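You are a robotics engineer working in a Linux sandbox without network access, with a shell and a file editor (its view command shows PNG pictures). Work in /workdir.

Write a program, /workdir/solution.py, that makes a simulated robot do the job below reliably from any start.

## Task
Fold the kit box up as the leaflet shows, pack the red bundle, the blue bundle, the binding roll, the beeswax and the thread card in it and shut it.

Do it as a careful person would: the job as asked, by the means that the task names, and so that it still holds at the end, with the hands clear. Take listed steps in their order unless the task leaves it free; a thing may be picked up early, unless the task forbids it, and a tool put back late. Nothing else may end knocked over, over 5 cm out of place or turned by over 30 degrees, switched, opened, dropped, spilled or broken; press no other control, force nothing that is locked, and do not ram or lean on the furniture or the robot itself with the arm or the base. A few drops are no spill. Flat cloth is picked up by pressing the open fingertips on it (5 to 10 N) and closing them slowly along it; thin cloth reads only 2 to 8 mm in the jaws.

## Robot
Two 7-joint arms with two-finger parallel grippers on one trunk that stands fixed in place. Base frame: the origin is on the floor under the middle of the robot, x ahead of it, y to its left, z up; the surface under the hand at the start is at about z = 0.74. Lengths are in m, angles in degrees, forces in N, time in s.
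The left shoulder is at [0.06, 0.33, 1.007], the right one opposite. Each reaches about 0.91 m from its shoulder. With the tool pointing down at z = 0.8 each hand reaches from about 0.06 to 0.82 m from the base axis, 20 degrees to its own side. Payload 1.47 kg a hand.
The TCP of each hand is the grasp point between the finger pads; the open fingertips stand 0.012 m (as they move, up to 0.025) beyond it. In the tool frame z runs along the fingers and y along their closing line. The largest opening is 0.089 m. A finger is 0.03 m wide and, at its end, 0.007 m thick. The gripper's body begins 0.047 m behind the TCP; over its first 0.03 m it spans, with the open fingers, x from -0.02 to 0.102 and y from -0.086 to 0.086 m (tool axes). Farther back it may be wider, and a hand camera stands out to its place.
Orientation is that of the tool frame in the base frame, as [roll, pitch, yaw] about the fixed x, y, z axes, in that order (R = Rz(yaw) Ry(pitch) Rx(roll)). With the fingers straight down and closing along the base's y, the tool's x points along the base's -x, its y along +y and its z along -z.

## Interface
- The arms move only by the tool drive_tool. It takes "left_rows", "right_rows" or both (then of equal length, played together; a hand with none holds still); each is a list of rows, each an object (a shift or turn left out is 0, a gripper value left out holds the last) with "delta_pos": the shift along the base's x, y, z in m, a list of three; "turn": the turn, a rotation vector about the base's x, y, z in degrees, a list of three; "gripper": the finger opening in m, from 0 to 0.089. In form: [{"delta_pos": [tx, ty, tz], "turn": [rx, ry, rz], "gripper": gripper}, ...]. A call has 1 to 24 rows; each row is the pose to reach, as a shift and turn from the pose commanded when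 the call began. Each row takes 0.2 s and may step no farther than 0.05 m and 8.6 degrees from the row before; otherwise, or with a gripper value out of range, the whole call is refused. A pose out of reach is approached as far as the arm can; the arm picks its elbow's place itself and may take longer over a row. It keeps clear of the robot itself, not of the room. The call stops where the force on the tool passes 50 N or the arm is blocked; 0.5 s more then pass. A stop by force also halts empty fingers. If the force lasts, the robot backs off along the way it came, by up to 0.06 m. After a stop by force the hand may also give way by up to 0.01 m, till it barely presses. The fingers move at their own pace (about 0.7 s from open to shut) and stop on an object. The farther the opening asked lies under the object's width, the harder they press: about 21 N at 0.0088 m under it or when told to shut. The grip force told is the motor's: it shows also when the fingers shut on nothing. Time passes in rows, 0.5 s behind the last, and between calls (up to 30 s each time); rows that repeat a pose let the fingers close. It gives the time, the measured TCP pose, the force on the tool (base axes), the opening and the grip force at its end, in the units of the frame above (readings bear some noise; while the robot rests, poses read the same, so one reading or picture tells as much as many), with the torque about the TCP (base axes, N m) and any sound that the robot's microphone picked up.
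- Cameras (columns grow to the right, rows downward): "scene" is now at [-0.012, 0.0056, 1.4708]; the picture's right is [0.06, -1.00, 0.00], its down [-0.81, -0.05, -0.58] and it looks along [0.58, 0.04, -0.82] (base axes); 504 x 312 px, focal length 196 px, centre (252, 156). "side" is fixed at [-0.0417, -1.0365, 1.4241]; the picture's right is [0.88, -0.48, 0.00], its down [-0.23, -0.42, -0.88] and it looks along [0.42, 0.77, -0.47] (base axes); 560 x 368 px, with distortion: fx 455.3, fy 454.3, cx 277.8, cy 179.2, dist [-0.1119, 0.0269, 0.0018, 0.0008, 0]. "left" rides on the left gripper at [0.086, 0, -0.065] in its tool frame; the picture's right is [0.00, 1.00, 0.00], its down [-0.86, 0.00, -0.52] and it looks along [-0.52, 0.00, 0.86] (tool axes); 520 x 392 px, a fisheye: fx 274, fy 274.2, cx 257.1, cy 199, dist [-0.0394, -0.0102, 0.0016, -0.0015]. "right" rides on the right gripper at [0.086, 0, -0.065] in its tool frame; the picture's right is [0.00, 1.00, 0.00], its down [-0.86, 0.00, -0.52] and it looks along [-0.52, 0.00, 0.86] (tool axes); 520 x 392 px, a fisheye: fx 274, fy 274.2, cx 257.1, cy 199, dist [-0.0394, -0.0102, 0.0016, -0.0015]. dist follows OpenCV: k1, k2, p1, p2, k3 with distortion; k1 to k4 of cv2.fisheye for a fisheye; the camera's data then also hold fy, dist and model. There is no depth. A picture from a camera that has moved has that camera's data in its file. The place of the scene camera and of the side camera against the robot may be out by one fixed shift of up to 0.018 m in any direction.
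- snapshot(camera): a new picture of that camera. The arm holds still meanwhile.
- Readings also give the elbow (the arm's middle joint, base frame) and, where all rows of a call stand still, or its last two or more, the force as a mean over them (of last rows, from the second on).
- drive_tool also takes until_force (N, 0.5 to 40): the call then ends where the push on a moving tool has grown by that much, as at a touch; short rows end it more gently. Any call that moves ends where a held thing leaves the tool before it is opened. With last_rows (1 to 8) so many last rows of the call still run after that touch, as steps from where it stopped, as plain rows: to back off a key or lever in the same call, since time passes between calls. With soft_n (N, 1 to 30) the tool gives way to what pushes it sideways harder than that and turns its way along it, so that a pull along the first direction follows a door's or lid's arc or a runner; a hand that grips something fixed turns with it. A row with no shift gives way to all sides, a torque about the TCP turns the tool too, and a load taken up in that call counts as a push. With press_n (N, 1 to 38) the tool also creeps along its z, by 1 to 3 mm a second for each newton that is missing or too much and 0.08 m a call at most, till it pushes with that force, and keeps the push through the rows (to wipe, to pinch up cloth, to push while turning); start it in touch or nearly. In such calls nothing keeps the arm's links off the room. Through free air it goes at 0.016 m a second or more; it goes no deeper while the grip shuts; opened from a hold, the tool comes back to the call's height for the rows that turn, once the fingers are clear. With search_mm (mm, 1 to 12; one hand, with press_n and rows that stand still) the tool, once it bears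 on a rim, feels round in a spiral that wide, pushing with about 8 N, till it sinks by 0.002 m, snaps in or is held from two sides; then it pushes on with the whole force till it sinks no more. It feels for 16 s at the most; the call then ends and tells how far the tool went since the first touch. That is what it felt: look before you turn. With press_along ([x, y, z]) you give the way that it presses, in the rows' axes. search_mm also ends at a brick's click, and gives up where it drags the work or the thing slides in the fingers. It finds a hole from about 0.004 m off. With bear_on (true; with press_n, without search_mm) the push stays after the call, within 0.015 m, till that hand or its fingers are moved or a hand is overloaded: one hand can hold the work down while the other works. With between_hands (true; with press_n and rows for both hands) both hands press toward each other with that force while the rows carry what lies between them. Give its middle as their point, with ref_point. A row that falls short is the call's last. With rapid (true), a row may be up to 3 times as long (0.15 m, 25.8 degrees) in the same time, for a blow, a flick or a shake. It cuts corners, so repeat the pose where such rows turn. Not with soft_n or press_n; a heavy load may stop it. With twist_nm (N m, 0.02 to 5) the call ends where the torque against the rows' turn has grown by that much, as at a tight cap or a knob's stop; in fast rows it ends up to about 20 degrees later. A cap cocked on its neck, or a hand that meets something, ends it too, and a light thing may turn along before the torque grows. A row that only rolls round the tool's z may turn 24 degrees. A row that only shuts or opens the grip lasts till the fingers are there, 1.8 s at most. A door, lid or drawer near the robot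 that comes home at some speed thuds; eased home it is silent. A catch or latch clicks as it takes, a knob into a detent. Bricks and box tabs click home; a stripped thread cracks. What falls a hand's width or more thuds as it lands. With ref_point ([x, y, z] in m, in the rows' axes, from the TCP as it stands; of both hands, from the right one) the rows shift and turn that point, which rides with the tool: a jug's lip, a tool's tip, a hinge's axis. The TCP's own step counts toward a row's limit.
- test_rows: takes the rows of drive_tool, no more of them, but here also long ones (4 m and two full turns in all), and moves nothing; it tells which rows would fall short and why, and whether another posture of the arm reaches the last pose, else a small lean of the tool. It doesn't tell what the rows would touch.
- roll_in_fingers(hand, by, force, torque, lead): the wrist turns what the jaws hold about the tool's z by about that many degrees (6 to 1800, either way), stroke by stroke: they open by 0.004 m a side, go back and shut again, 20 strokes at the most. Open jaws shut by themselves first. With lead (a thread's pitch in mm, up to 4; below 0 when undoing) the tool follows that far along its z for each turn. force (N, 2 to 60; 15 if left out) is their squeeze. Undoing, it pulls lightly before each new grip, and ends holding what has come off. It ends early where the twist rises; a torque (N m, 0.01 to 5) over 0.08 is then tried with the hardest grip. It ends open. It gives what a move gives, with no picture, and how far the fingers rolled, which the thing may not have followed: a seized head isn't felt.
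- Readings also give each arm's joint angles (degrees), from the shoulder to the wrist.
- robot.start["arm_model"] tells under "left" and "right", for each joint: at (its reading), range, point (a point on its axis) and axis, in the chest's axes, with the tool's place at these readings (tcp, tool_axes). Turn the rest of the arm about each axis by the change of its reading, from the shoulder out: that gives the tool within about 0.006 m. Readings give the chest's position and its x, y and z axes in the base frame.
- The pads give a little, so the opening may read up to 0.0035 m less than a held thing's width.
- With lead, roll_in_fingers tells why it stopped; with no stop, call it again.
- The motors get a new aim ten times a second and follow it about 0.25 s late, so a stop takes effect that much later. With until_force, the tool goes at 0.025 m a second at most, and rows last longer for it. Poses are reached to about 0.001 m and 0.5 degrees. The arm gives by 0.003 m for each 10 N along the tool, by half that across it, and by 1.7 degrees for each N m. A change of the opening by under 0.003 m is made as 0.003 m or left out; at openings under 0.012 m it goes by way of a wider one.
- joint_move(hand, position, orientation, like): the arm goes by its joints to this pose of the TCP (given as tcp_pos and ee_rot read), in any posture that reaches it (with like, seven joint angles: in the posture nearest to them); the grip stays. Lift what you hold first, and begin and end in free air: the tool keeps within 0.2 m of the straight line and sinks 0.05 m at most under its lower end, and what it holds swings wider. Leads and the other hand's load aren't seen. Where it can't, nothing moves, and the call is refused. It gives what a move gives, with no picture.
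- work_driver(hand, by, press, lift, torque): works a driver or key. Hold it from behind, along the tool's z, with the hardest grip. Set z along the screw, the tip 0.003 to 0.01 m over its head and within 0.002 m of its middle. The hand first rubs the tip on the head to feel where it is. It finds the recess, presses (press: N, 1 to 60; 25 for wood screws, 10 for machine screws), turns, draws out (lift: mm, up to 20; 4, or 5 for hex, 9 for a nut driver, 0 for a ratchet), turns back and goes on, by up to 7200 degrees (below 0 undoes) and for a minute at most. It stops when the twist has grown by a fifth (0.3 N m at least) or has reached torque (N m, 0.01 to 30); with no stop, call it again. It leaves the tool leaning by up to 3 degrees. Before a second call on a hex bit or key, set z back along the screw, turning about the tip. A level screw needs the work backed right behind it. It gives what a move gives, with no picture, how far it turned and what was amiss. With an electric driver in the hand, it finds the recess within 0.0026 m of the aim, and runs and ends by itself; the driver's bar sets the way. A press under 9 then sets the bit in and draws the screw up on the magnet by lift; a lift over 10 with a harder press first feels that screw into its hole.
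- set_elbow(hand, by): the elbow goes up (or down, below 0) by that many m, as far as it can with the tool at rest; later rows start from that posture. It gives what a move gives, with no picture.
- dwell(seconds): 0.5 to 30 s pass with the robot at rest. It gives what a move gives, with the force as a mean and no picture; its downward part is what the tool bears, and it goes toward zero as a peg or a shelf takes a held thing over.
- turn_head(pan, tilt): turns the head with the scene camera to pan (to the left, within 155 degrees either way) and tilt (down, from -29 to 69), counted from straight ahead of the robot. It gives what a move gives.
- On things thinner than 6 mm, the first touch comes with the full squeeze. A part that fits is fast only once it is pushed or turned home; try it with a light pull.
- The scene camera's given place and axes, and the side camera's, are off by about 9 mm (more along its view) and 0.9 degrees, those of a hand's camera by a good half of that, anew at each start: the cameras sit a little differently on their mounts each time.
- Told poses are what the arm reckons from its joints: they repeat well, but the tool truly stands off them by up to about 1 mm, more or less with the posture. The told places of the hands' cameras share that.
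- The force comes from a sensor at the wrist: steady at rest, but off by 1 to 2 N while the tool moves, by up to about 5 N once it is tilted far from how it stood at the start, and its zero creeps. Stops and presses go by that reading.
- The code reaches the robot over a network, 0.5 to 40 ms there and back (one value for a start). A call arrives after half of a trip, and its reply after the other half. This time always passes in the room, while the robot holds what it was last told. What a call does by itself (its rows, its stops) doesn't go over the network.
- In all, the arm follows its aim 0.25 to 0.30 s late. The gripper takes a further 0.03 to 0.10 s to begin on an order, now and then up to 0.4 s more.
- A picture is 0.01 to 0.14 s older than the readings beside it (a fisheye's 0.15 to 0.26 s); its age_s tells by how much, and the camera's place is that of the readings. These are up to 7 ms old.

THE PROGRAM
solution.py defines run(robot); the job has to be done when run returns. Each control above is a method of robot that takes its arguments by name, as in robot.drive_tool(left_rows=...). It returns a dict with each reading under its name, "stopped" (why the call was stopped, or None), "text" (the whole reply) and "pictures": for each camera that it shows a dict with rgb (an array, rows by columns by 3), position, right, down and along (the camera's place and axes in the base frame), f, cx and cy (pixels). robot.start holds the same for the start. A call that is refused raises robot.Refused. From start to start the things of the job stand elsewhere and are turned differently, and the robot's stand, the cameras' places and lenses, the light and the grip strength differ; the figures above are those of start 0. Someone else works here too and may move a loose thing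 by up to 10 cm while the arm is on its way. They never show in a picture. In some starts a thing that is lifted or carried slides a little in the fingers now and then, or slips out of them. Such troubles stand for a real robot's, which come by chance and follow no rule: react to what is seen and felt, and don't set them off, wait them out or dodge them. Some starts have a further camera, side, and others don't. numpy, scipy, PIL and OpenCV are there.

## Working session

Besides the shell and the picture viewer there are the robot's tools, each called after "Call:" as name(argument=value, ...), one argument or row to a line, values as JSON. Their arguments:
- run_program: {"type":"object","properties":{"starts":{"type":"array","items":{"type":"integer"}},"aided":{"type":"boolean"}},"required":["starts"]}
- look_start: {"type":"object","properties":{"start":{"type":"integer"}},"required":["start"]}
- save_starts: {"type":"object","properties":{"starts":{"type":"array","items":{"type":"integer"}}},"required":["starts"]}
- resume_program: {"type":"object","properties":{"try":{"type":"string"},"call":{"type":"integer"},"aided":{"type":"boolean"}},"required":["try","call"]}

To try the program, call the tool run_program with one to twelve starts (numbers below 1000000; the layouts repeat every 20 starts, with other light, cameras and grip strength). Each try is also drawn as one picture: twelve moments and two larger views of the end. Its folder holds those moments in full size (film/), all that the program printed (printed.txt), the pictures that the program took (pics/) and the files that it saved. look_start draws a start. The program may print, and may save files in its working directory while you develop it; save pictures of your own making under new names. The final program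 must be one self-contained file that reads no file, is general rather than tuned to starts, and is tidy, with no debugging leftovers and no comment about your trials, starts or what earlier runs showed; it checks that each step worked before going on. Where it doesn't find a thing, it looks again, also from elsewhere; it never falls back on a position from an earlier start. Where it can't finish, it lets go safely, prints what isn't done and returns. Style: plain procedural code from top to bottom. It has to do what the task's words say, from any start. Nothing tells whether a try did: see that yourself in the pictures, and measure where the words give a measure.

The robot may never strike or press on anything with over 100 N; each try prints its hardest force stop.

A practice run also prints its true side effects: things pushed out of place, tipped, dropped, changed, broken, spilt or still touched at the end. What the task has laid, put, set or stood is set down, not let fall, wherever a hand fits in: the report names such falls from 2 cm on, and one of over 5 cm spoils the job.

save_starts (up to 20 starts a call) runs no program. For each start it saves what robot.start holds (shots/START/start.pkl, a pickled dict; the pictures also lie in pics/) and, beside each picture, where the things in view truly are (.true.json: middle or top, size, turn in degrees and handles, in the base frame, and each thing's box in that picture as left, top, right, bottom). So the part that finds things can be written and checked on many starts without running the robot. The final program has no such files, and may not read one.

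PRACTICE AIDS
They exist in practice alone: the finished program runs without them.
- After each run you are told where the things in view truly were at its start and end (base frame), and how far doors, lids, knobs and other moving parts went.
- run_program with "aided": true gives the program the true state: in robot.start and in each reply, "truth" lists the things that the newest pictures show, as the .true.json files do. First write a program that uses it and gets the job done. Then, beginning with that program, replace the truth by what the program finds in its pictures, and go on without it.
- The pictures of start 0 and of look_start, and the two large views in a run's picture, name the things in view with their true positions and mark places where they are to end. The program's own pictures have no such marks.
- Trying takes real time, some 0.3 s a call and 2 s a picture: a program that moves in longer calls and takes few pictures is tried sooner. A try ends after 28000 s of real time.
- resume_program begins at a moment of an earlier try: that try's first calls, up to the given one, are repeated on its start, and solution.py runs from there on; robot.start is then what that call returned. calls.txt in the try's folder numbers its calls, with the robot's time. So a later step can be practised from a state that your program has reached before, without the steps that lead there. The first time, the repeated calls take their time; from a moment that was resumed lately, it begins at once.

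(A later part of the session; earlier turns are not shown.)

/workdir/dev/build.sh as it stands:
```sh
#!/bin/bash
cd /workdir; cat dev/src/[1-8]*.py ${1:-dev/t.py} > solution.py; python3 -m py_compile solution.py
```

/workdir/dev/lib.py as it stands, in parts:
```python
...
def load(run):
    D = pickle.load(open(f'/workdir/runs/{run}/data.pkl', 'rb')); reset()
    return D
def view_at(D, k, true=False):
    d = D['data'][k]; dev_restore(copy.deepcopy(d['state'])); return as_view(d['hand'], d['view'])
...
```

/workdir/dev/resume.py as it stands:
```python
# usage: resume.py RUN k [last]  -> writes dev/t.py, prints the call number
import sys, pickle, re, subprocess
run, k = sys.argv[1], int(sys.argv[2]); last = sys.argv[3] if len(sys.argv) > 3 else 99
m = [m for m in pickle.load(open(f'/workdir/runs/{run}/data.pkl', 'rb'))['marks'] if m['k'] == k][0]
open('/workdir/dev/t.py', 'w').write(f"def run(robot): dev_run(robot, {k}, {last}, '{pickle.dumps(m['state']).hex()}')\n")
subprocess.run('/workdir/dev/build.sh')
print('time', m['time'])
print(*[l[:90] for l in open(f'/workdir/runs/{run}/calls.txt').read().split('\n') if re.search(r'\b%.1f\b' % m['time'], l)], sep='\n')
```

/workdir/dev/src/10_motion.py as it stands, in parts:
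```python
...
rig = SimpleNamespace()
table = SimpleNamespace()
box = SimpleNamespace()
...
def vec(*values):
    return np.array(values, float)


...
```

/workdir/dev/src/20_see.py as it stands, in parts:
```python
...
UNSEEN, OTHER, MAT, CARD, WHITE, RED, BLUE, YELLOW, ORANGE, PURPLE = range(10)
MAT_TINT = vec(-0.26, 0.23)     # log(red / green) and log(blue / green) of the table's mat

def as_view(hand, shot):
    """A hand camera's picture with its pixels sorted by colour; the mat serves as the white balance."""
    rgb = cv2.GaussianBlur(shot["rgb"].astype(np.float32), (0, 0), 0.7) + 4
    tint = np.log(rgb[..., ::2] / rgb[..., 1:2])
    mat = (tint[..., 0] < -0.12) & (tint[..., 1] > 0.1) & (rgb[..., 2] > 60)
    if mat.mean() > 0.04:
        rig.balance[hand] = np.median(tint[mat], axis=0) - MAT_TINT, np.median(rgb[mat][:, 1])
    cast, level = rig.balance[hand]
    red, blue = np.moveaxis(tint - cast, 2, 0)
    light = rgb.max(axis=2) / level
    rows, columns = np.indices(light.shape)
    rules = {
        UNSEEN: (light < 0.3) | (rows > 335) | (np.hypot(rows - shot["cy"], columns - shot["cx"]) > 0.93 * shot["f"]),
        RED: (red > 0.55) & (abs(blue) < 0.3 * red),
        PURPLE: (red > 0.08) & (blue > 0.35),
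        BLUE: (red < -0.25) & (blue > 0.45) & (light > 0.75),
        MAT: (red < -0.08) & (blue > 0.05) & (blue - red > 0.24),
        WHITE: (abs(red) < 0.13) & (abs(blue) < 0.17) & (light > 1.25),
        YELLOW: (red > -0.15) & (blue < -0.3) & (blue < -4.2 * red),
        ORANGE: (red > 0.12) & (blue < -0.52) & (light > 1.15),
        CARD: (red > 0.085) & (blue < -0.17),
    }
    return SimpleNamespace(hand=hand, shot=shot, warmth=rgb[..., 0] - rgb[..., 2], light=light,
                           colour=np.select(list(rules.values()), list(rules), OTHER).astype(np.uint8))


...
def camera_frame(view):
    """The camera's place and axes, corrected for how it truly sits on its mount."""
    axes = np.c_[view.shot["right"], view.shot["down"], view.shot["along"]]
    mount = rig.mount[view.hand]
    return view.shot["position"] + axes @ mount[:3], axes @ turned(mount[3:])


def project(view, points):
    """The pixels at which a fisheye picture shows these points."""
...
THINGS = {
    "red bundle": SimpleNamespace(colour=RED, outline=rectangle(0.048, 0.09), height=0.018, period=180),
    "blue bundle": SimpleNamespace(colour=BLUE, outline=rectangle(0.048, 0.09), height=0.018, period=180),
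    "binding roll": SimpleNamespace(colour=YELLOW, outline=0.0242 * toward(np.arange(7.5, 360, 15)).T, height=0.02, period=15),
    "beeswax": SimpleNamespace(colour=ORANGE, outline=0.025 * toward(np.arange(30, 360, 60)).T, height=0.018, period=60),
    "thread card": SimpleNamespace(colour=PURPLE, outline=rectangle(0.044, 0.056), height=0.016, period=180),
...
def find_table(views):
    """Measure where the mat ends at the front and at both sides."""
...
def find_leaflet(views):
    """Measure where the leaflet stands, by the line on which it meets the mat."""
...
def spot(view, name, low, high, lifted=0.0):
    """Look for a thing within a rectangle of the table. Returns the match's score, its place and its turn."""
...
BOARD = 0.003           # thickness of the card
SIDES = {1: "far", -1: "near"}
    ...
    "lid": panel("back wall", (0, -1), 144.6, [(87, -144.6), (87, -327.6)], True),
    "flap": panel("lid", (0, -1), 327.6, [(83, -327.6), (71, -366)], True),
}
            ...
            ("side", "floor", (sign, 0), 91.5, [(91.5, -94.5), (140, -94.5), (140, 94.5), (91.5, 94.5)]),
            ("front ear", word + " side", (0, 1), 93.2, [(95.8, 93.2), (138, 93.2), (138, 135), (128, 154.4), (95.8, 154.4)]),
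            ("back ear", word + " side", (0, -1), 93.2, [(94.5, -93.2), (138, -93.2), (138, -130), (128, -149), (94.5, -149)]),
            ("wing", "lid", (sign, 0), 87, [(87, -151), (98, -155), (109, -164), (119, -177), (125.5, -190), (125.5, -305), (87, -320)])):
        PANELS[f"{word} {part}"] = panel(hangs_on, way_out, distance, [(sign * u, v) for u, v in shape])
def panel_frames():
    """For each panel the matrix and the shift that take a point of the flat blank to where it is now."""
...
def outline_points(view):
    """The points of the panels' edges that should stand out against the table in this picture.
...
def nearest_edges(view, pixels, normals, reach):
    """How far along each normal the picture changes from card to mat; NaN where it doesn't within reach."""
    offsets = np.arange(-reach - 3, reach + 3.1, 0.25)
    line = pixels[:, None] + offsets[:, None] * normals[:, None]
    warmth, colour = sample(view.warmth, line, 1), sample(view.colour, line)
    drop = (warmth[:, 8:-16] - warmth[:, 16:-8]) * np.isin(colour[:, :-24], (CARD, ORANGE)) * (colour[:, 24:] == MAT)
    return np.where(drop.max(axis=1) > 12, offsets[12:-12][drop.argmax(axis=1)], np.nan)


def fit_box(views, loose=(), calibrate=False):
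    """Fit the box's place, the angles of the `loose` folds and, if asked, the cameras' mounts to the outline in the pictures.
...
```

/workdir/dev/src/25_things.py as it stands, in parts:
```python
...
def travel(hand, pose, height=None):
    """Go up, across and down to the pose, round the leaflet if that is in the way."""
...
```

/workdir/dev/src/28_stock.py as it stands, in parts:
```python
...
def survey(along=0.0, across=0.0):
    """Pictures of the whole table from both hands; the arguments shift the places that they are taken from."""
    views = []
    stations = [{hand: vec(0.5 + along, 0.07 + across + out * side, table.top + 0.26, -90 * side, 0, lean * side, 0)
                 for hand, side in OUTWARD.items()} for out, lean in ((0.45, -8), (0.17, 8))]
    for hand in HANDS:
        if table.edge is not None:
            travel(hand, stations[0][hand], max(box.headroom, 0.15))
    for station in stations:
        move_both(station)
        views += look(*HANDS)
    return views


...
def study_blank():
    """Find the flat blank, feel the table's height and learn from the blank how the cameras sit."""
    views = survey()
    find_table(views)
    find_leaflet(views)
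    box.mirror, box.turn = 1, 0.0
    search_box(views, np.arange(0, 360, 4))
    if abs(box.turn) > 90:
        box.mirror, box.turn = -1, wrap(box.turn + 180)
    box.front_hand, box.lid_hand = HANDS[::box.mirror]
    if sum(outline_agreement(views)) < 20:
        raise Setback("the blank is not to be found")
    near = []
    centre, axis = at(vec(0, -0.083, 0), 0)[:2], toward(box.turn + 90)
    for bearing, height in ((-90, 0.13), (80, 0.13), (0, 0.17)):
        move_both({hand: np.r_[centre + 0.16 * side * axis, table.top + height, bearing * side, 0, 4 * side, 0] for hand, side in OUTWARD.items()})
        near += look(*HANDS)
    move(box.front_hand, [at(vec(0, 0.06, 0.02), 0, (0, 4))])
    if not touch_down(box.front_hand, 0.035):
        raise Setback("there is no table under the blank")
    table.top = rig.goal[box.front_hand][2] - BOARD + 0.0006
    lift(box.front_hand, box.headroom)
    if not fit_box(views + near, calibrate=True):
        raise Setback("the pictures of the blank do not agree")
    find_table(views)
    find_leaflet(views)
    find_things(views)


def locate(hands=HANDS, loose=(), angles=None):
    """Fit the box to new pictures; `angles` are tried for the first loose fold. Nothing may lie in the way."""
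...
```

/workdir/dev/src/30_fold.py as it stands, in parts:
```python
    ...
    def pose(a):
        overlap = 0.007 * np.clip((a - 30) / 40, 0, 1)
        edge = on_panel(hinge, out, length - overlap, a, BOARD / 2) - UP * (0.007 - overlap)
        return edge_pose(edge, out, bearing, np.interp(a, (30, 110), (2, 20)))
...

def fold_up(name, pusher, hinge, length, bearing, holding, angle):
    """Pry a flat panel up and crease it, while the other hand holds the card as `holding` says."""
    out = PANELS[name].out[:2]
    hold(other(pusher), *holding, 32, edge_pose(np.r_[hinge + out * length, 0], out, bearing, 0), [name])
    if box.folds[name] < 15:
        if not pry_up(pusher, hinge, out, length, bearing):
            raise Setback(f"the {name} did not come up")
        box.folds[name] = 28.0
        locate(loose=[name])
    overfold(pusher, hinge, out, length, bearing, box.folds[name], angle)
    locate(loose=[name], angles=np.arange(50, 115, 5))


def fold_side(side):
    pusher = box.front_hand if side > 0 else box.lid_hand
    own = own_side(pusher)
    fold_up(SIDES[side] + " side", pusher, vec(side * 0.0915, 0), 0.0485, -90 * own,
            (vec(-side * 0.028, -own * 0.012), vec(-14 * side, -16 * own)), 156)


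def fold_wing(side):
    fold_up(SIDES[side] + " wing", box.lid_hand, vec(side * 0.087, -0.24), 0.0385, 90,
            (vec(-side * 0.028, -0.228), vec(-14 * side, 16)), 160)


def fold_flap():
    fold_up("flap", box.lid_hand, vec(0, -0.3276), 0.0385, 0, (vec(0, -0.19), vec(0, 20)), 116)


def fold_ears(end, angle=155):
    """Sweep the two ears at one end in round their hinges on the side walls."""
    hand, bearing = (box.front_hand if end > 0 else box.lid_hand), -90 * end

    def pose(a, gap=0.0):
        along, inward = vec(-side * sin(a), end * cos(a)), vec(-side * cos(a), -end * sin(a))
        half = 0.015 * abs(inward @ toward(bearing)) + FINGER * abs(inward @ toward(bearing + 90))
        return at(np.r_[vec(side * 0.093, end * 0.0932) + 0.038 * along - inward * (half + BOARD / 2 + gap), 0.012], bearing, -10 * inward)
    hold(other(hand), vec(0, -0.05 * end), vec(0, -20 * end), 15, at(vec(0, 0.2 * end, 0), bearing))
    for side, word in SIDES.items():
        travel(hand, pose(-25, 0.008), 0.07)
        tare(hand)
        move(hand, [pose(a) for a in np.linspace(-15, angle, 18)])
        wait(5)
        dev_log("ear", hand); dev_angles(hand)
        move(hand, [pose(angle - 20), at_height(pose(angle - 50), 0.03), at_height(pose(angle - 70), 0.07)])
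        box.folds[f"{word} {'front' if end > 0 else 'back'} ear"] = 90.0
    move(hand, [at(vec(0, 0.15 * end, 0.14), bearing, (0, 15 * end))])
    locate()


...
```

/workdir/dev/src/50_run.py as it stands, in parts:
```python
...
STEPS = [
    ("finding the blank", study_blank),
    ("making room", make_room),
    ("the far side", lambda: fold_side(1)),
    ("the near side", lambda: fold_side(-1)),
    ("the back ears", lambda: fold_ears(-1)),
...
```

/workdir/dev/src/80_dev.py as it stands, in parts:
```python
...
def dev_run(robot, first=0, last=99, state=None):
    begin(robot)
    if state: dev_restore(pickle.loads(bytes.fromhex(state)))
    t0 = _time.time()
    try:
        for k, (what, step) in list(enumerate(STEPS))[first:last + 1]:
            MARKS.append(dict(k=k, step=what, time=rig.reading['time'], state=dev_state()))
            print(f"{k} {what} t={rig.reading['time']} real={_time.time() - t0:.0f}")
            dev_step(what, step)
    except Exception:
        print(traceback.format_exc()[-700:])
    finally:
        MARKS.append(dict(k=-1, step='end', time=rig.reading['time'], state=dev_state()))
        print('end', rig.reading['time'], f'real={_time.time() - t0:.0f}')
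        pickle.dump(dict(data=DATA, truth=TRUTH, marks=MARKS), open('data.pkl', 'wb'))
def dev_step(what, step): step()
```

View /workdir/pics/v.png

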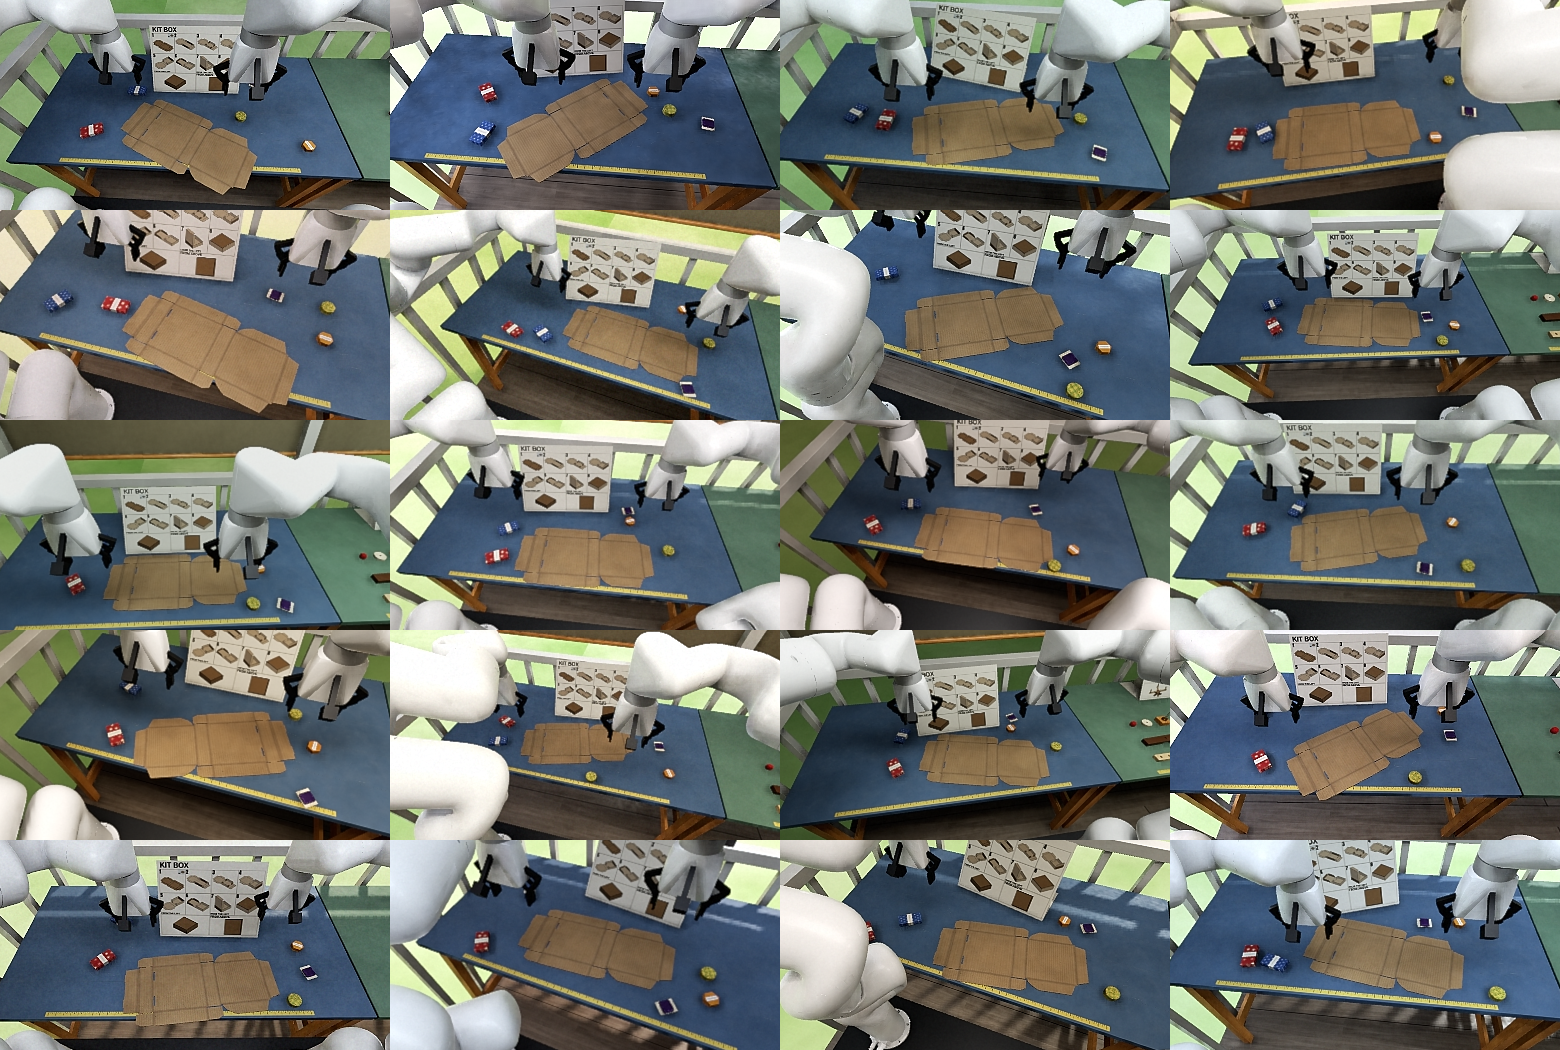

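```bash
cd /workdir; sed -i 's/MAT: (red < -0.08) & (blue > 0.05) & (blue - red > 0.24),/MAT: (red < -0.05) \& (blue > 0.03) \& (blue - red > 0.14),/' dev/src/20_see.py
cat > dev/v6.py <<'E'
exec(open('/workdir/dev/lib.py').read())
from collections import defaultdict
acc=defaultdict(list)
for run in ('038_start20','038_start21','038_start22','039_start29'):
    D=load(run); V=[as_view(d['hand'],d['view']) for d in D['data'][:10]]
    b=[t for t in D['data'][4]['truth'] if t['name']=='kit box'][0]; box.middle=vec(*b['centre'][:2]); box.turn=b['yaw']+180.
    fit_box(V,calibrate=True); M=[]
    for v in V:
        n,f,p,nr=outline_points(v); o=nearest_edges(v,p,nr,3); k=np.isfinite(o); M.append((v,n[k],f[k],(p+o[:,None]*nr)[k],nr[k],v.shot['f'],v.shot['fy']))
    x0=np.r_[box.middle,box.turn,rig.mount['left'],rig.mount['right'],np.zeros(10)]
    for mode in ('base','bias','focal','both','all'):
        sc=np.r_[.004,.004,1.5,([.004]*3+[.4]*3)*2,[1*(mode in('bias','both','all'))]*2,[.01*(mode in('focal','both','all'))]*2,[1*(mode=='all')]*6]
        def res(c):
            x=x0+c*sc; box.middle,box.turn=x[:2],x[2]; rig.mount=dict(left=x[3:9],right=x[9:15]); A,O=panel_frames()['floor']; out=[]
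            for v,n,f,p,nr,fx,fy in M:
                h=int(v.hand=='right'); v.shot['f'],v.shot['fy']=fx*(1+x[17+h]),fy*(1+x[17+h]); q=project(v,f@A.T+O); v.shot['f'],v.shot['fy']=fx,fy
                r=(q-(257,199))/250; q=q+r*(r**2).sum(1)[:,None]*x[19+h]
                out.append(((q-p)*nr).sum(1)+x[15+h]+nr@x[21+2*h:23+2*h]*0)
            return np.concatenate(out+[c*0.3])
        r=least_squares(res,np.zeros(25),loss='soft_l1',f_scale=.5); x=x0+r.x*sc; e=res(r.x)[:-25]
        print(run[4:],mode,round(np.median(abs(e)),3),((x[:2]-b['centre'][:2])*1e3).round(1),(x[3:6]*1e3).round(1),(x[9:12]*1e3).round(1),x[15:21].round(3))
        if mode=='all':
            i=0
            for v,n,f,p,nr,fx,fy in M:
                A,O=panel_frames()['floor']; d=np.linalg.norm(f@A.T+O-camera_frame(v)[0],axis=1)
                for nn,ff,ee,dd in zip(n,f,e[i:i+len(n)],d):
                    if dd<0.3: acc[(round(abs(ff[0])*1000/1),round(ff[1]*1000/1))].append(-ee*dd/274*1000)
                i+=len(n)
print(' '.join(f"({u},{v}):{np.median(a):.1f}" for (u,v),a in sorted(acc.items(),key=lambda k:(k[0][1],k[0][0])) if len(a)>5 and abs(np.median(a))>0.45))
E
python3 dev/v6.py
```

```text
start20 base 0.253 [ 0.5 -0.7] [  9.7  -0.2 -16. ] [ 8.7  6.6 -4.1] [0. 0. 0. 0. 0. 0.]
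start20 bias 0.267 [ 0.6 -0.8] [  9.5  -0.1 -15.5] [ 7.5  6.3 -3.9] [-0.187 -0.568  0.     0.     0.     0.   ]
start20 focal 0.266 [ 0.4 -0.7] [  8.8  -0.2 -18.4] [10.5  6.3 -7.4] [0.    0.    0.008 0.01  0.    0.   ]
start20 both 0.255 [ 0.6 -0.7] [  8.    0.1 -18.3] [ 9.1  6.  -6.6] [-0.614 -0.542  0.012  0.008  0.     0.   ]
start20 all 0.264 [ 0.6 -0.8] [  7.9   0.1 -18.2] [ 9.3  5.8 -7.6] [-0.593 -0.465  0.011  0.013  0.49  -0.977]
start21 base 0.254 [0.1 0.8] [-0.2 -0.7 -0.7] [-5.4  2.3  1.3] [0. 0. 0. 0. 0. 0.]
start21 bias 0.241 [0.1 0.8] [ 0.  -1.2  0.7] [-5.2  2.5  2.1] [-0.702 -0.315  0.     0.     0.     0.   ]
start21 focal 0.274 [0.1 0.7] [-0.6 -0.7 -1.2] [-5.4  2.4  0.2] [0.    0.    0.002 0.003 0.    0.   ]
start21 both 0.269 [0.2 0.7] [-0.2 -1.2  0.3] [-5.2  2.6  0.7] [-0.67  -0.427  0.001  0.005  0.     0.   ]
start21 all 0.247 [0.2 0.7] [ 0.3 -1.7 -1.2] [-5.1  2.6  0.7] [-0.517 -0.415  0.009  0.005 -2.367 -0.003]
start22 base 0.489 [0.8 0.3] [ 4.8  0.2 -6. ] [-2.9 -0.1  9. ] [0. 0. 0. 0. 0. 0.]
start22 bias 0.438 [0.7 0.2] [ 4.5  0.3 -4.4] [-2.9 -0.2 10.5] [-0.658 -0.652  0.     0.     0.     0.   ]
start22 focal 0.471 [0.6 0.6] [  3.8   0.  -10.2] [-3.1  0.1 10.9] [ 0.     0.     0.012 -0.005  0.     0.   ]
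start22 both 0.399 [0.6 0.5] [ 3.1  0.2 -8.8] [-3.1 -0.1 11.4] [-0.964 -0.46   0.015 -0.003  0.     0.   ]
start22 all 0.399 [0.6 0.5] [ 3.3 -0.1 -9.2] [-3.7 -0.8  9.4] [-0.909 -0.473  0.018  0.009 -1.01  -2.842]
start29 base 0.475 [ 1.9 -1.2] [-1.8  1.9 -9.6] [-4.2 -1.1  8.4] [0. 0. 0. 0. 0. 0.]
start29 bias 0.398 [ 1.9 -1.3] [-1.8  2.  -8.7] [-4.8 -1.1  9.9] [-0.337 -0.768  0.     0.     0.     0.   ]
start29 focal 0.423 [ 1.8 -1.1] [ -4.    1.9 -13.8] [-4.7 -1.   9.3] [ 0.     0.     0.013 -0.003  0.     0.   ]
start29 both 0.38 [ 1.8 -1.1] [ -4.2   2.1 -13.4] [-4.8 -1.   9.8] [-0.531 -0.716  0.016 -0.     0.     0.   ]
start29 all 0.373 [ 1.8 -1.2] [ -4.4   2.3 -12.7] [-5.5 -1.5  8.4] [-0.524 -0.79   0.012  0.01   0.759 -2.569]
(74,-358):-0.5 (75,-352):-0.8 (77,-347):-0.9 (79,-341):-1.0 (80,-336):-1.2 (82,-330):-1.3 (126,-296):0.6 (126,-291):0.5 (126,-285):0.5 (126,-279):0.5 (126,-268):0.5 (126,-250):0.6 (126,-245):0.7 (126,-239):0.7 (126,-233):0.7 (126,-227):0.6 (126,-222):0.5 (126,-216):0.7 (126,-210):0.8 (126,-204):0.7 (126,-199):0.6 (124,-188):-0.9 (122,-184):-0.9 (120,-179):-1.0 (117,-175):-0.8 (104,-160):0.7 (100,-156):1.0 (90,-152):1.1 (120,-149):-0.5 (129,-147):-1.2 (94,-146):1.0 (132,-142):-1.0 (134,-137):-1.0 (137,-132):-1.1 (138,-127):-0.8 (138,-122):-0.6 (138,-117):-0.5 (138,-112):-0.7 (134,142):-0.5 (91,145):0.9 (132,147):-0.5 (96,152):1.2 (129,152):-0.5 (98,154):-0.8 (104,154):-0.9 (109,154):-0.8 (115,154):-0.9 (120,154):-0.7 (125,154):-0.8 (87,195):-0.7 (34,199):0.7 (66,199):0.7
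```

```bash
cd /workdir; grep -h -A1 "overfolded\|ear t" runs/018_start9/printed.txt runs/019_start9/printed.txt runs/031_start9/printed.txt runs/032_start9/printed.txt | cut -c1-220; grep -n "def overfold" -A18 runs/019_start9/solution.py | grep -v '"""' | head -22; grep -n "overfold(pusher" runs/019_start9/solution.py
```

```text
  overfolded t=128.0 right tip [-61.    1.2  23.2] F [-4.  -3.9  9.8] 0.0 
     [0.457, 0.094, 0.741] 178.0 0 {'R side': 146.2, 'L side': 83.9, 'R front ear': -27.9, 'R back ear': -27.9, 'L front ear': -5.3, 'L back ear': -5.2}
--
  ear t=158.6 left tip [63.3 64.6 12. ] F [0.2 1.1 0.6] 0.0 
     [0.45, 0.097, 0.741] 179.0 0 {'L front ear': 152.0, 'L side': 80.6, 'L back ear': -5.2, 'R side': 86.2, 'R back ear': -12.4}
  ear t=175.2 left tip [-65.4  65.4  11.5] F [ 0.6 -0.5 -1. ] 0.0 
     [0.451, 0.097, 0.741] 179.0 0 {'R front ear': 154.2, 'R side': 82.7, 'L side': 80.5, 'L back ear': -5.2, 'R back ear': -12.4}
--
  ear t=205.1 right tip [ 63.5 -65.2  11.2] F [-0.5  0.1  0.1] 0.0 
     [0.45, 0.096, 0.741] 179.0 0 {'L back ear': 152.4, 'R front ear': 90.3, 'L front ear': 88.3, 'L side': 81.3, 'R side': 82.6}
  ear t=220.2 right tip [-63.9 -64.4  12.3] F [ 0.4 -0.2  0.1] 0.0 
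     [0.45, 0.096, 0.741] 179.0 0 {'R back ear': 154.4, 'L front ear': 88.3, 'R front ear': 90.3, 'R side': 82.3, 'L side': 81.2}
--
  overfolded t=352.9 right tip [  67.  -240.2   15.1] F [ 1.9 -0.4  4.1] 0.0 
     [0.447, 0.088, 0.742] 178.0 0 {'L lid wing': 149.3}
--
  overfolded t=403.7 right tip [ -63.4 -239.4   11.1] F [-2.6 -1.3  3.9] 0.0 
     [0.451, 0.089, 0.742] 179.0 0 {'R lid wing': 160.3, 'L lid wing': 88.5}
--
  overfolded t=453.2 right tip [   1.1 -319.9   28.4] F [-0.1 -2.   2.5] 0.0 
     [0.448, 0.092, 0.742] 178.0 0 {'lid flap': 114.8, 'L lid wing': 88.5, 'R lid wing': 95.2}
271:def overfold(hand, hinge, out, length, bearing, angle, seconds=8.0):
273-    def pose(a):
274-        overlap = 0.007 * np.clip((a - 30) / 40, 0, 1)
275-        edge = on_panel(hinge, out, length - overlap, a, BOARD / 2) - UP * (0.007 - overlap)
276-        return edge_pose(edge, out, bearing, np.interp(a, (30, 110), (2, 20)))
277-    first = pose(18)
278-    first[2] = max(first[2], box.table + 0.004)
279-    outside = first + np.r_[in_base(out) * 0.008, 0, 0, 0, 0]
280-    move(hand, [np.r_[outside[:2], rig.goal[hand][2], outside[3:]], outside])
281-    tare(hand)
282-    move(hand, [first] + [pose(a) for a in np.linspace(30, angle, 20)])
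283-    wait(seconds)
284-    dev_log("overfolded", hand); dev_angles(hand)
285-    folded = np.linalg.norm(force(hand)) > 2.0
286-    move(hand, [pose(a) for a in np.linspace(angle, 95, 5)] + [pose(95) + np.r_[in_base(out) * 0.015 + 0.02 * UP, 0, 0, 0, 0]])
287-    return folded
288-
289-
323:    overfold(pusher, hinge, out, 0.0485, bearing[pusher], 156)
```

```bash
cd /workdir; python3 - <<'E'
def sub(f,*pairs):
    s=open(f).read()
    for a,b in zip(pairs[::2],pairs[1::2]):
        assert a in s,(f,a); s=s.replace(a,b)
    open(f,'w').write(s)
open('dev/sub.py','w').write('''def sub(f,*pairs):
    f='/workdir/dev/src/'+f; s=open(f).read()
    for a,b in zip(pairs[::2],pairs[1::2]):
        assert a in s,(f,a); s=s.replace(a,b)
    open(f,'w').write(s)
def cut(f,a,b,new=''):
    f='/workdir/dev/src/'+f; s=open(f).read(); i=s.index(a); j=s.index(b,i) if b else len(s); open(f,'w').write(s[:i]+new+s[j:])
''')
sub('dev/src/20_see.py','[(83, -327.6), (71, -366)]','[(81.5, -327.6), (71, -366)]','(128, 154.4), (95.8, 154.4)','(127.5, 153.6), (95.8, 153.6)',
 '(138, -93.2), (138, -130), (128, -149), (94.5, -149)','(137.5, -93.2), (137, -130), (127, -148.5), (94.5, -148.5)',
 '(87, -151), (98, -155), (109, -164), (119, -177), (125.5, -190), (125.5, -305)','(87, -150), (98.5, -154), (109, -164), (118, -177.5), (126, -192), (126, -305)',
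 'offsets[12:-12][drop.argmax(axis=1)], np.nan)','offsets[12:-12][drop.argmax(axis=1)] - BLOOM, np.nan)',
 '''MAT_TINT =''','''BLOOM = 0.5                     # pixels by which bright card spreads over the darker mat
MAT_TINT =''')
sub('dev/src/28_stock.py','- BOARD + 0.0006','- BOARD')
sub('dev/src/30_fold.py','''holding, angle):
    """Pry''','''holding, angle, with_it=()):
    """Pry''','locate(loose=[name], angles=np.arange(50, 115, 5))','''box.folds.update(dict.fromkeys(with_it, -10.0))
    locate(loose=[name, *with_it], angles=np.arange(65, 106, 5))''',
 'vec(-14 * side, -16 * own)), 156)','vec(-14 * side, -16 * own)), 143, [SIDES[side] + " front ear", SIDES[side] + " back ear"])',
 'vec(-14 * side, 16)), 160)','vec(-14 * side, 16)), 153)','vec(0, 20)), 116)','vec(0, 20)), 110)',
 'out, bearing, 0), [name])','out, bearing, 0), [name] if box.folds[name] else [])',
 '''        travel(hand, pose(-25, 0.008), 0.07)''','''        name = f"{word} {'front' if end > 0 else 'back'} ear"
        start = min(box.folds[name], -10) - 8
        travel(hand, pose(start, 0.008), 0.07)''','np.linspace(-15, angle, 18)','np.linspace(start + 8, angle, 18)',
 '''box.folds[f"{word} {'front' if end > 0 else 'back'} ear"] = 90.0''','box.folds[name] = 90.0',
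 '''(0, 15 * end))])
    locate()''','''(0, 15 * end))])
    locate(loose=["far side", "near side"])''')
sub('dev/src/80_dev.py','''    t0 = _time.time()
    try:''','''    t0 = _time.time()
    import sys; out = sys.stdout; sys.stdout = open('log.txt', 'w')
    try:''','''open('data.pkl', 'wb'))''','''open('data.pkl', 'wb'))
        sys.stdout.close(); sys.stdout = out''',"traceback.format_exc()[-700:]","'\\n'.join(l[:150] for l in traceback.format_exc().split('\\n')[-12:] if '^^' not in l and '~~' not in l)")
E
cat > dev/l.sh <<'E'
#!/bin/bash
# l.sh RUN [from-regex] [grep -v pattern]
for d in /workdir/runs/$1*; do echo "== $(basename $d)"; sed -n "/${2:-.}/,\$p" $d/log.txt | grep -v -E "${3:-XXXX}" | sed -E 's/ +/ /g; s/\[ /[/g; s/ \]/]/g; s/'"'"'//g' | cut -c1-${4:-190}; done
E
chmod +x dev/l.sh; echo 'def run(robot): dev_run(robot)' > dev/t.py; dev/build.sh
cat > dev/v7.py <<'E'
exec(open('/workdir/dev/lib.py').read())
D=load('039_start29'); V=[view_at(D,k) for k in range(4)]; rig.mount=D['marks'][1]['state']['rig']['mount']; find_table(V); find_leaflet(V); print(vars(table))
for n in THINGS: print(n,[round(spot(v,n,(table.edge,table.right),(1,table.left))[0],2) for v in V])
E
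python3 dev/v7.py
```

```text
{'top': 0.74, 'edge': np.float64(0.30400000000000016), 'leaflet': namespace(place=array([0.7753, 0.1467]), turn=4.0), 'right': np.float64(-0.5959999999999996), 'left': np.float64(0.7760000000000016)}
red bundle [0.88, 0.34, 1.57, 0.5]
blue bundle [0.8, 0.34, 1.07, 0.5]
binding roll [0.62, 1.84, 0.53, 0.51]
beeswax [0.54, 0.22, 0.55, 1.79]
thread card [0.3, 0.3, 0.59, 1.57]
```

```bash
cd /workdir; sed -i 's/((0.45, -8), (0.17, 8))/((0.38, -3), (0.17, 8))/' dev/src/28_stock.py; dev/build.sh
```

```text
(no output)
```

Call:
run_program(
  starts=[40,41,42,56],
  aided=true,
)

```text
start 40: the program ran to its end; ended at 183 s after 134 calls; force stops 0; side effects: none; picture: runs/040_start40/film.png
truly, at the start (base frame, m): kit box middle [0.439, 0.138, 0.741], turned 154.0 degrees; red bundle middle [0.43, 0.472, 0.749], turned 112.0 degrees; kit box inside top [0.439, 0.137, 0.743], turned 154.0 degrees; blue bundle middle [0.671, 0.326, 0.749], turned -91.0 degrees; binding roll middle [0.53, -0.173, 0.75], turned -59.0 degrees; beeswax middle [0.395, -0.43, 0.749], turned 23.0 degrees; thread card middle [0.744, -0.265, 0.748], turned -120.0 degrees; kit box right side middle [0.335, 0.188, 0.741], turned to 0.0 degrees (shut 90.0, open 0.0); kit box front wall middle [0.492, 0.247, 0.741], turned to -0.0 degrees (shut 90.0, open 0.0); kit box right front ear middle [0.389, 0.299, 0.741], turned to -0.0 degrees (shut 90.0, open 0.0); kit box wall top middle [0.504, 0.271, 0.741], turned to -0.0 degrees (shut 90.0, open 0.0); kit box left lid wing middle [0.43, -0.124, 0.741], turned to 0.0 degrees (shut 90.0, open 0.0); kit box inner wall middle [0.516, 0.296, 0.741], turned to 0.0 degrees (shut 90.0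, open 0.0); kit box left back ear middle [0.491, -0.02, 0.741], turned to 0.0 degrees (shut 90.0, open 0.0); kit box left side middle [0.544, 0.088, 0.741], turned to 0.0 degrees (shut 90.0, open 0.0); kit box back wall middle [0.387, 0.029, 0.741], turned to -0.0 degrees (shut 90.0, open 0.0)
truly, at the end (base frame, m): kit box middle [0.468, 0.081, 0.742], turned -179.0 degrees; red bundle middle [0.43, 0.472, 0.749], turned 112.0 degrees; kit box inside top [0.468, 0.079, 0.743], turned -179.0 degrees; blue bundle middle [0.686, 0.381, 0.749], turned 4.0 degrees; binding roll middle [0.53, -0.365, 0.75], turned -78.0 degrees; beeswax middle [0.395, -0.43, 0.749], turned 23.0 degrees; thread card middle [0.744, -0.265, 0.748], turned -120.0 degrees; kit box right side middle [0.353, 0.08, 0.742], turned to 0.0 degrees (shut 90.0, open 0.0); kit box left side middle [0.562, 0.082, 0.766], turned to 85.0 degrees (shut 90.0, open 0.0); kit box left front ear middle [0.565, 0.204, 0.765], turned to -8.7 degrees (shut 90.0, open 0.0); kit box front wall middle [0.467, 0.202, 0.742], turned to 0.0 degrees (shut 90.0, open 0.0); kit box right back ear middle [0.354, -0.04, 0.742], turned to 0.0 degrees (shut 90.0, open 0.0); kit box right front ear middle [0.352, 0.202, 0.742], turned to 0.0 degrees (shut 90.0, open 0.0); kit box wall top middle [0.467, 0.229, 0.742], turned to -0.0 degrees (shut 90.0, open 0.0); kit box left back ear middle [0.567, -0.038, 0.765], turned to -8.7 degrees (shut 90.0, open 0.0); kit box back wall middle [0.47, -0.04, 0.742], turned to 0.0 degrees (shut 90.0, open 0.0)
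truly, parts that move: kit box right side turns from 90 (shut) to 0 (open) degrees: 0 at the start, 0 to 0 on the way, 0 at the end; kit box front wall turns from 90 (shut) to 0 (open) degrees: -0 at the start, -0 to -0 on the way, 0 at the end; kit box right front ear turns from 90 (shut) to 0 (open) degrees: -0 at the start, -0 to -0 on the way, 0 at the end; kit box wall top turns from 90 (shut) to 0 (open) degrees: -0 at the start, -0.1 to -0 on the way, -0 at the end; kit box left lid wing turns from 90 (shut) to 0 (open) degrees: 0 at the start, 0 to 0 on the way, 0 at the end; kit box inner wall turns from 90 (shut) to 0 (open) degrees: 0 at the start, 0 to 0.1 on the way, 0.1 at the end; kit box left back ear turns from 90 (shut) to 0 (open) degrees: 0 at the start, -22.4 to 0 on the way, -8.7 at the end; kit box left side turns from 90 (shut) to 0 (open) degrees: 0 at the start, 0 to 144.2 on the way, 85 at the end

start 41: the program ran to its end; ended at 43 s after 35 calls; force stops 0; side effects: kit blue is still touched; picture: runs/040_start41/film.png
truly, at the start (base frame, m): kit box middle [0.568, -0.009, 0.741], turned 38.0 degrees; red bundle middle [0.637, 0.429, 0.749], turned -144.0 degrees; kit box inside top [0.567, -0.007, 0.743], turned 38.0 degrees; blue bundle middle [0.444, 0.388, 0.749], turned -17.0 degrees; binding roll middle [0.603, -0.293, 0.75], turned 92.0 degrees; beeswax middle [0.696, -0.241, 0.749], turned 93.0 degrees; thread card middle [0.552, -0.428, 0.748], turned -101.0 degrees; kit box left front ear middle [0.553, -0.176, 0.741], turned to -0.0 degrees (shut 90.0, open 0.0); kit box lid middle [0.422, 0.177, 0.741], turned to 0.0 degrees (shut 90.0, open 0.0); kit box back wall middle [0.494, 0.086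, 0.741], turned to -0.0 degrees (shut 90.0, open 0.0); kit box left lid wing middle [0.337, 0.114, 0.741], turned to 0.0 degrees (shut 90.0, open 0.0); kit box right lid wing middle [0.504, 0.245, 0.741], turned to 0.0 degrees (shut 90.0, open 0.0); kit box lid flap middle [0.354, 0.265, 0.741], turned to 0.0 degrees (shut 90.0, open 0.0); kit box left back ear middle [0.403, 0.015, 0.741], turned to 0.0 degrees (shut 90.0, open 0.0); kit box right back ear middle [0.585, 0.157, 0.741], turned to 0.0 degrees (shut 90.0, open 0.0); kit box inner wall middle [0.676, -0.147, 0.741], turned to 0.0 degrees (shut 90.0, open 0.0)
truly, at the end (base frame, m): kit box middle [0.569, -0.009, 0.742], turned 38.0 degrees; red bundle middle [0.637, 0.429, 0.749], turned -144.0 degrees; kit box inside top [0.568, -0.007, 0.743], turned 38.0 degrees; blue bundle middle [0.388, 0.387, 0.749], turned -15.0 degrees; binding roll middle [0.603, -0.293, 0.75], turned 92.0 degrees; beeswax middle [0.696, -0.241, 0.749], turned 93.0 degrees; thread card middle [0.552, -0.428, 0.748], turned -101.0 degrees; kit box lid flap middle [0.354, 0.264, 0.741], turned to 0.0 degrees (shut 90.0, open 0.0); kit box right lid wing middle [0.504, 0.245, 0.742], turned to 0.0 degrees (shut 90.0, open 0.0); kit box lid middle [0.423, 0.177, 0.741], turned to 0.0 degrees (shut 90.0, open 0.0); kit box right back ear middle [0.585, 0.157, 0.742], turned to 0.0 degrees (shut 90.0, open 0.0); kit box left lid wing middle [0.337, 0.114, 0.742], turned to 0.0 degrees (shut 90.0, open 0.0); kit box back wall middle [0.494, 0.086, 0.741], turned to -0.0 degrees (shut 90.0, open 0.0); kit box left back ear middle [0.404, 0.015, 0.742], turned to 0.0 degrees (shut 90.0, open 0.0); kit box right side middle [0.66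, 0.063, 0.742], turned to 0.0 degrees (shut 90.0, open 0.0); kit box left front ear middle [0.553, -0.176, 0.742], turned to 0.0 degrees (shut 90.0, open 0.0)
truly, parts that move: kit box left front ear turns from 90 (shut) to 0 (open) degrees: -0 at the start, -0 to -0 on the way, 0 at the end; kit box lid turns from 90 (shut) to 0 (open) degrees: 0 at the start, 0 to 0 on the way, 0 at the end; kit box back wall turns from 90 (shut) to 0 (open) degrees: -0 at the start, -0 to -0 on the way, -0 at the end; kit box left lid wing turns from 90 (shut) to 0 (open) degrees: 0 at the start, 0 to 0 on the way, 0 at the end; kit box right lid wing turns from 90 (shut) to 0 (open) degrees: 0 at the start, 0 to 0 on the way, 0 at the end; kit box lid flap turns from 90 (shut) to 0 (open) degrees: 0 at the start, 0 to 0 on the way, 0 at the end; kit box left back ear turns from 90 (shut) to 0 (open) degrees: 0 at the start, 0 to 0 on the way, 0 at the end; kit box right back ear turns from 90 (shut) to 0 (open) degrees: 0 at the start, 0 to 0 on the way, 0 at the end

start 42: the program ran to its end; ended at 141 s after 105 calls; force stops 1, the hardest at 50 N; side effects: kit box is still touched; picture: runs/040_start42/film.png
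truly, at the start (base frame, m): kit box middle [0.559, 0.081, 0.741], turned -166.0 degrees; red bundle middle [0.57, 0.393, 0.749], turned -4.0 degrees; kit box inside top [0.559, 0.08, 0.743], turned -166.0 degrees; blue bundle middle [0.592, 0.522, 0.749], turned -22.0 degrees; binding roll middle [0.641, -0.359, 0.75], turned 85.0 degrees; beeswax middle [0.864, -0.249, 0.749], turned 14.0 degrees; thread card middle [0.492, -0.399, 0.748], turned 71.0 degrees; kit box right front ear middle [0.417, 0.172, 0.741], turned to -0.0 degrees (shut 90.0, open 0.0); kit box front wall middle [0.53, 0.198, 0.741], turned to -0.0 degrees (shut 90.0, open 0.0); kit box right side middle [0.447, 0.053, 0.741], turned to 0.0 degrees (shut 90.0, open 0.0); kit box wall top middle [0.523, 0.225, 0.741], turned to -0.0 degrees (shut 90.0, open 0.0); kit box inner wall middle [0.517, 0.251, 0.741], turned to 0.0 degrees (shut 90.0, open 0.0); kit box right lid wing middle [0.514, -0.177, 0.741], turned to 0.0 degrees (shut 90.0, open 0.0); kit box left front ear middle [0.641, 0.228, 0.741], turned to -0.0 degrees (shut 90.0, open 0.0); kit box right back ear middle [0.476, -0.063, 0.741], turned to 0.0 degrees (shut 90.0, open 0.0); kit box left side middle [0.671, 0.109, 0.741], turned to 0.0 degrees (shut 90.0, open 0.0)
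truly, at the end (base frame, m): kit box middle [0.537, 0.085, 0.741], turned -178.0 degrees; red bundle middle [0.57, 0.393, 0.749], turned -4.0 degrees; kit box inside top [0.537, 0.083, 0.743], turned -178.0 degrees; blue bundle middle [0.592, 0.522, 0.749], turned -22.0 degrees; binding roll middle [0.641, -0.359, 0.75], turned 85.0 degrees; beeswax middle [0.864, -0.249, 0.749], turned 14.0 degrees; thread card middle [0.492, -0.399, 0.748], turned 71.0 degrees; kit box right side middle [0.422, 0.08, 0.742], turned to 0.0 degrees (shut 90.0, open 0.0); kit box left side middle [0.63, 0.089, 0.766], turned to 85.9 degrees (shut 90.0, open 0.0); kit box front wall middle [0.532, 0.206, 0.742], turned to 0.0 degrees (shut 90.0, open 0.0); kit box right back ear middle [0.427, -0.04, 0.742], turned to 0.1 degrees (shut 90.0, open 0.0); kit box left front ear middle [0.631, 0.211, 0.765], turned to -11.2 degrees (shut 90.0, open 0.0); kit box right front ear middle [0.417, 0.202, 0.742], turned to 0.0 degrees (shut 90.0, open 0.0); kit box wall top middle [0.531, 0.233, 0.742], turned to -0.0 degrees (shut 90.0, open 0.0); kit box back wall middle [0.542, -0.036, 0.741], turned to 0.0 degrees (shut 90.0, open 0.0); kit box left back ear middle [0.64, -0.031, 0.765], turned to -11.2 degrees (shut 90.0, open 0.0)
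truly, parts that move: kit box right front ear turns from 90 (shut) to 0 (open) degrees: -0 at the start, -0 to -0 on the way, 0 at the end; kit box front wall turns from 90 (shut) to 0 (open) degrees: -0 at the start, -0 to -0 on the way, 0 at the end; kit box right side turns from 90 (shut) to 0 (open) degrees: 0 at the start, 0 to 0 on the way, 0 at the end; kit box wall top turns from 90 (shut) to 0 (open) degrees: -0 at the start, -0.1 to -0 on the way, -0 at the end; kit box inner wall turns from 90 (shut) to 0 (open) degrees: 0 at the start, 0 to 0.1 on the way, 0 at the end; kit box right lid wing turns from 90 (shut) to 0 (open) degrees: 0 at the start, 0 to 0.1 on the way, 0.1 at the end; kit box left front ear turns from 90 (shut) to 0 (open) degrees: -0 at the start, -26.3 to -0 on the way, -11.2 at the end; kit box right back ear turns from 90 (shut) to 0 (open) degrees: 0 at the start, 0 to 0.1 on the way, 0.1 at the end

start 56: the program ran to its end; ended at 67 s after 62 calls; force stops 0; side effects: none; picture: runs/040_start56/film.png
truly, at the start (base frame, m): kit box middle [0.35, 0.05, 0.741], turned -174.0 degrees; red bundle middle [0.464, 0.353, 0.749], turned 133.0 degrees; kit box inside top [0.35, 0.048, 0.743], turned -174.0 degrees; blue bundle middle [0.674, 0.315, 0.749], turned -120.0 degrees; binding roll middle [0.287, -0.365, 0.75], turned -51.0 degrees; beeswax middle [0.527, -0.44, 0.749], turned -117.0 degrees; thread card middle [0.403, -0.452, 0.748], turned 108.0 degrees; kit box left front ear middle [0.453, 0.183, 0.741], turned to -0.0 degrees (shut 90.0, open 0.0); kit box left side middle [0.465, 0.061, 0.741], turned to 0.0 degrees (shut 90.0, open 0.0); kit box front wall middle [0.338, 0.17, 0.741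], turned to -0.0 degrees (shut 90.0, open 0.0); kit box wall top middle [0.336, 0.197, 0.741], turned to -0.0 degrees (shut 90.0, open 0.0); kit box inner wall middle [0.333, 0.224, 0.741], turned to 0.0 degrees (shut 90.0, open 0.0); kit box lid middle [0.373, -0.185, 0.741], turned to 0.0 degrees (shut 90.0, open 0.0); kit box left lid wing middle [0.479, -0.178, 0.741], turned to 0.0 degrees (shut 90.0, open 0.0); kit box lid flap middle [0.384, -0.296, 0.741], turned to 0.0 degrees (shut 90.0, open 0.0); kit box right lid wing middle [0.268, -0.199, 0.741], turned to 0.0 degrees (shut 90.0, open 0.0)
truly, at the end (base frame, m): kit box middle [0.35, 0.05, 0.742], turned -174.0 degrees; red bundle middle [0.464, 0.353, 0.749], turned 133.0 degrees; kit box inside top [0.35, 0.048, 0.743], turned -174.0 degrees; blue bundle middle [0.674, 0.315, 0.749], turned -120.0 degrees; binding roll middle [0.287, -0.365, 0.75], turned -51.0 degrees; beeswax middle [0.527, -0.44, 0.749], turned -117.0 degrees; thread card middle [0.403, -0.452, 0.748], turned 108.0 degrees; kit box left side middle [0.465, 0.061, 0.742], turned to 0.0 degrees (shut 90.0, open 0.0); kit box leaflet middle [0.679, -0.078, 0.873], turned -91.0 degrees; kit box left back ear middle [0.477, -0.059, 0.742], turned to 0.0 degrees (shut 90.0, open 0.0); kit box left front ear middle [0.453, 0.183, 0.742], turned to 0.0 degrees (shut 90.0, open 0.0); kit box back wall middle [0.362, -0.07, 0.741], turned to -0.0 degrees (shut 90.0, open 0.0); kit box front wall middle [0.338, 0.17, 0.742], turned to 0.0 degrees (shut 90.0, open 0.0); kit box wall top middle [0.336, 0.197, 0.742], turned to -0.0 degrees (shut 90.0, open 0.0); kit box left lid wing middle [0.479, -0.178, 0.741], turned to 0.0 degrees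 (shut 90.0, open 0.0); kit box inner wall middle [0.333, 0.224, 0.742], turned to -0.0 degrees (shut 90.0, open 0.0)
truly, parts that move: kit box left front ear turns from 90 (shut) to 0 (open) degrees: -0 at the start, -0 to -0 on the way, 0 at the end; kit box left side turns from 90 (shut) to 0 (open) degrees: 0 at the start, 0 to 0 on the way, 0 at the end; kit box front wall turns from 90 (shut) to 0 (open) degrees: -0 at the start, -0 to -0 on the way, 0 at the end; kit box wall top turns from 90 (shut) to 0 (open) degrees: -0 at the start, -0 to -0 on the way, -0 at the end; kit box inner wall turns from 90 (shut) to 0 (open) degrees: 0 at the start, 0 to 0 on the way, -0 at the end; kit box lid turns from 90 (shut) to 0 (open) degrees: 0 at the start, 0 to 0 on the way, 0 at the end; kit box left lid wing turns from 90 (shut) to 0 (open) degrees: 0 at the start, 0 to 0 on the way, 0 at the end; kit box lid flap turns from 90 (shut) to 0 (open) degrees: 0 at the start, 0 to 0 on the way, 0 at the end
```

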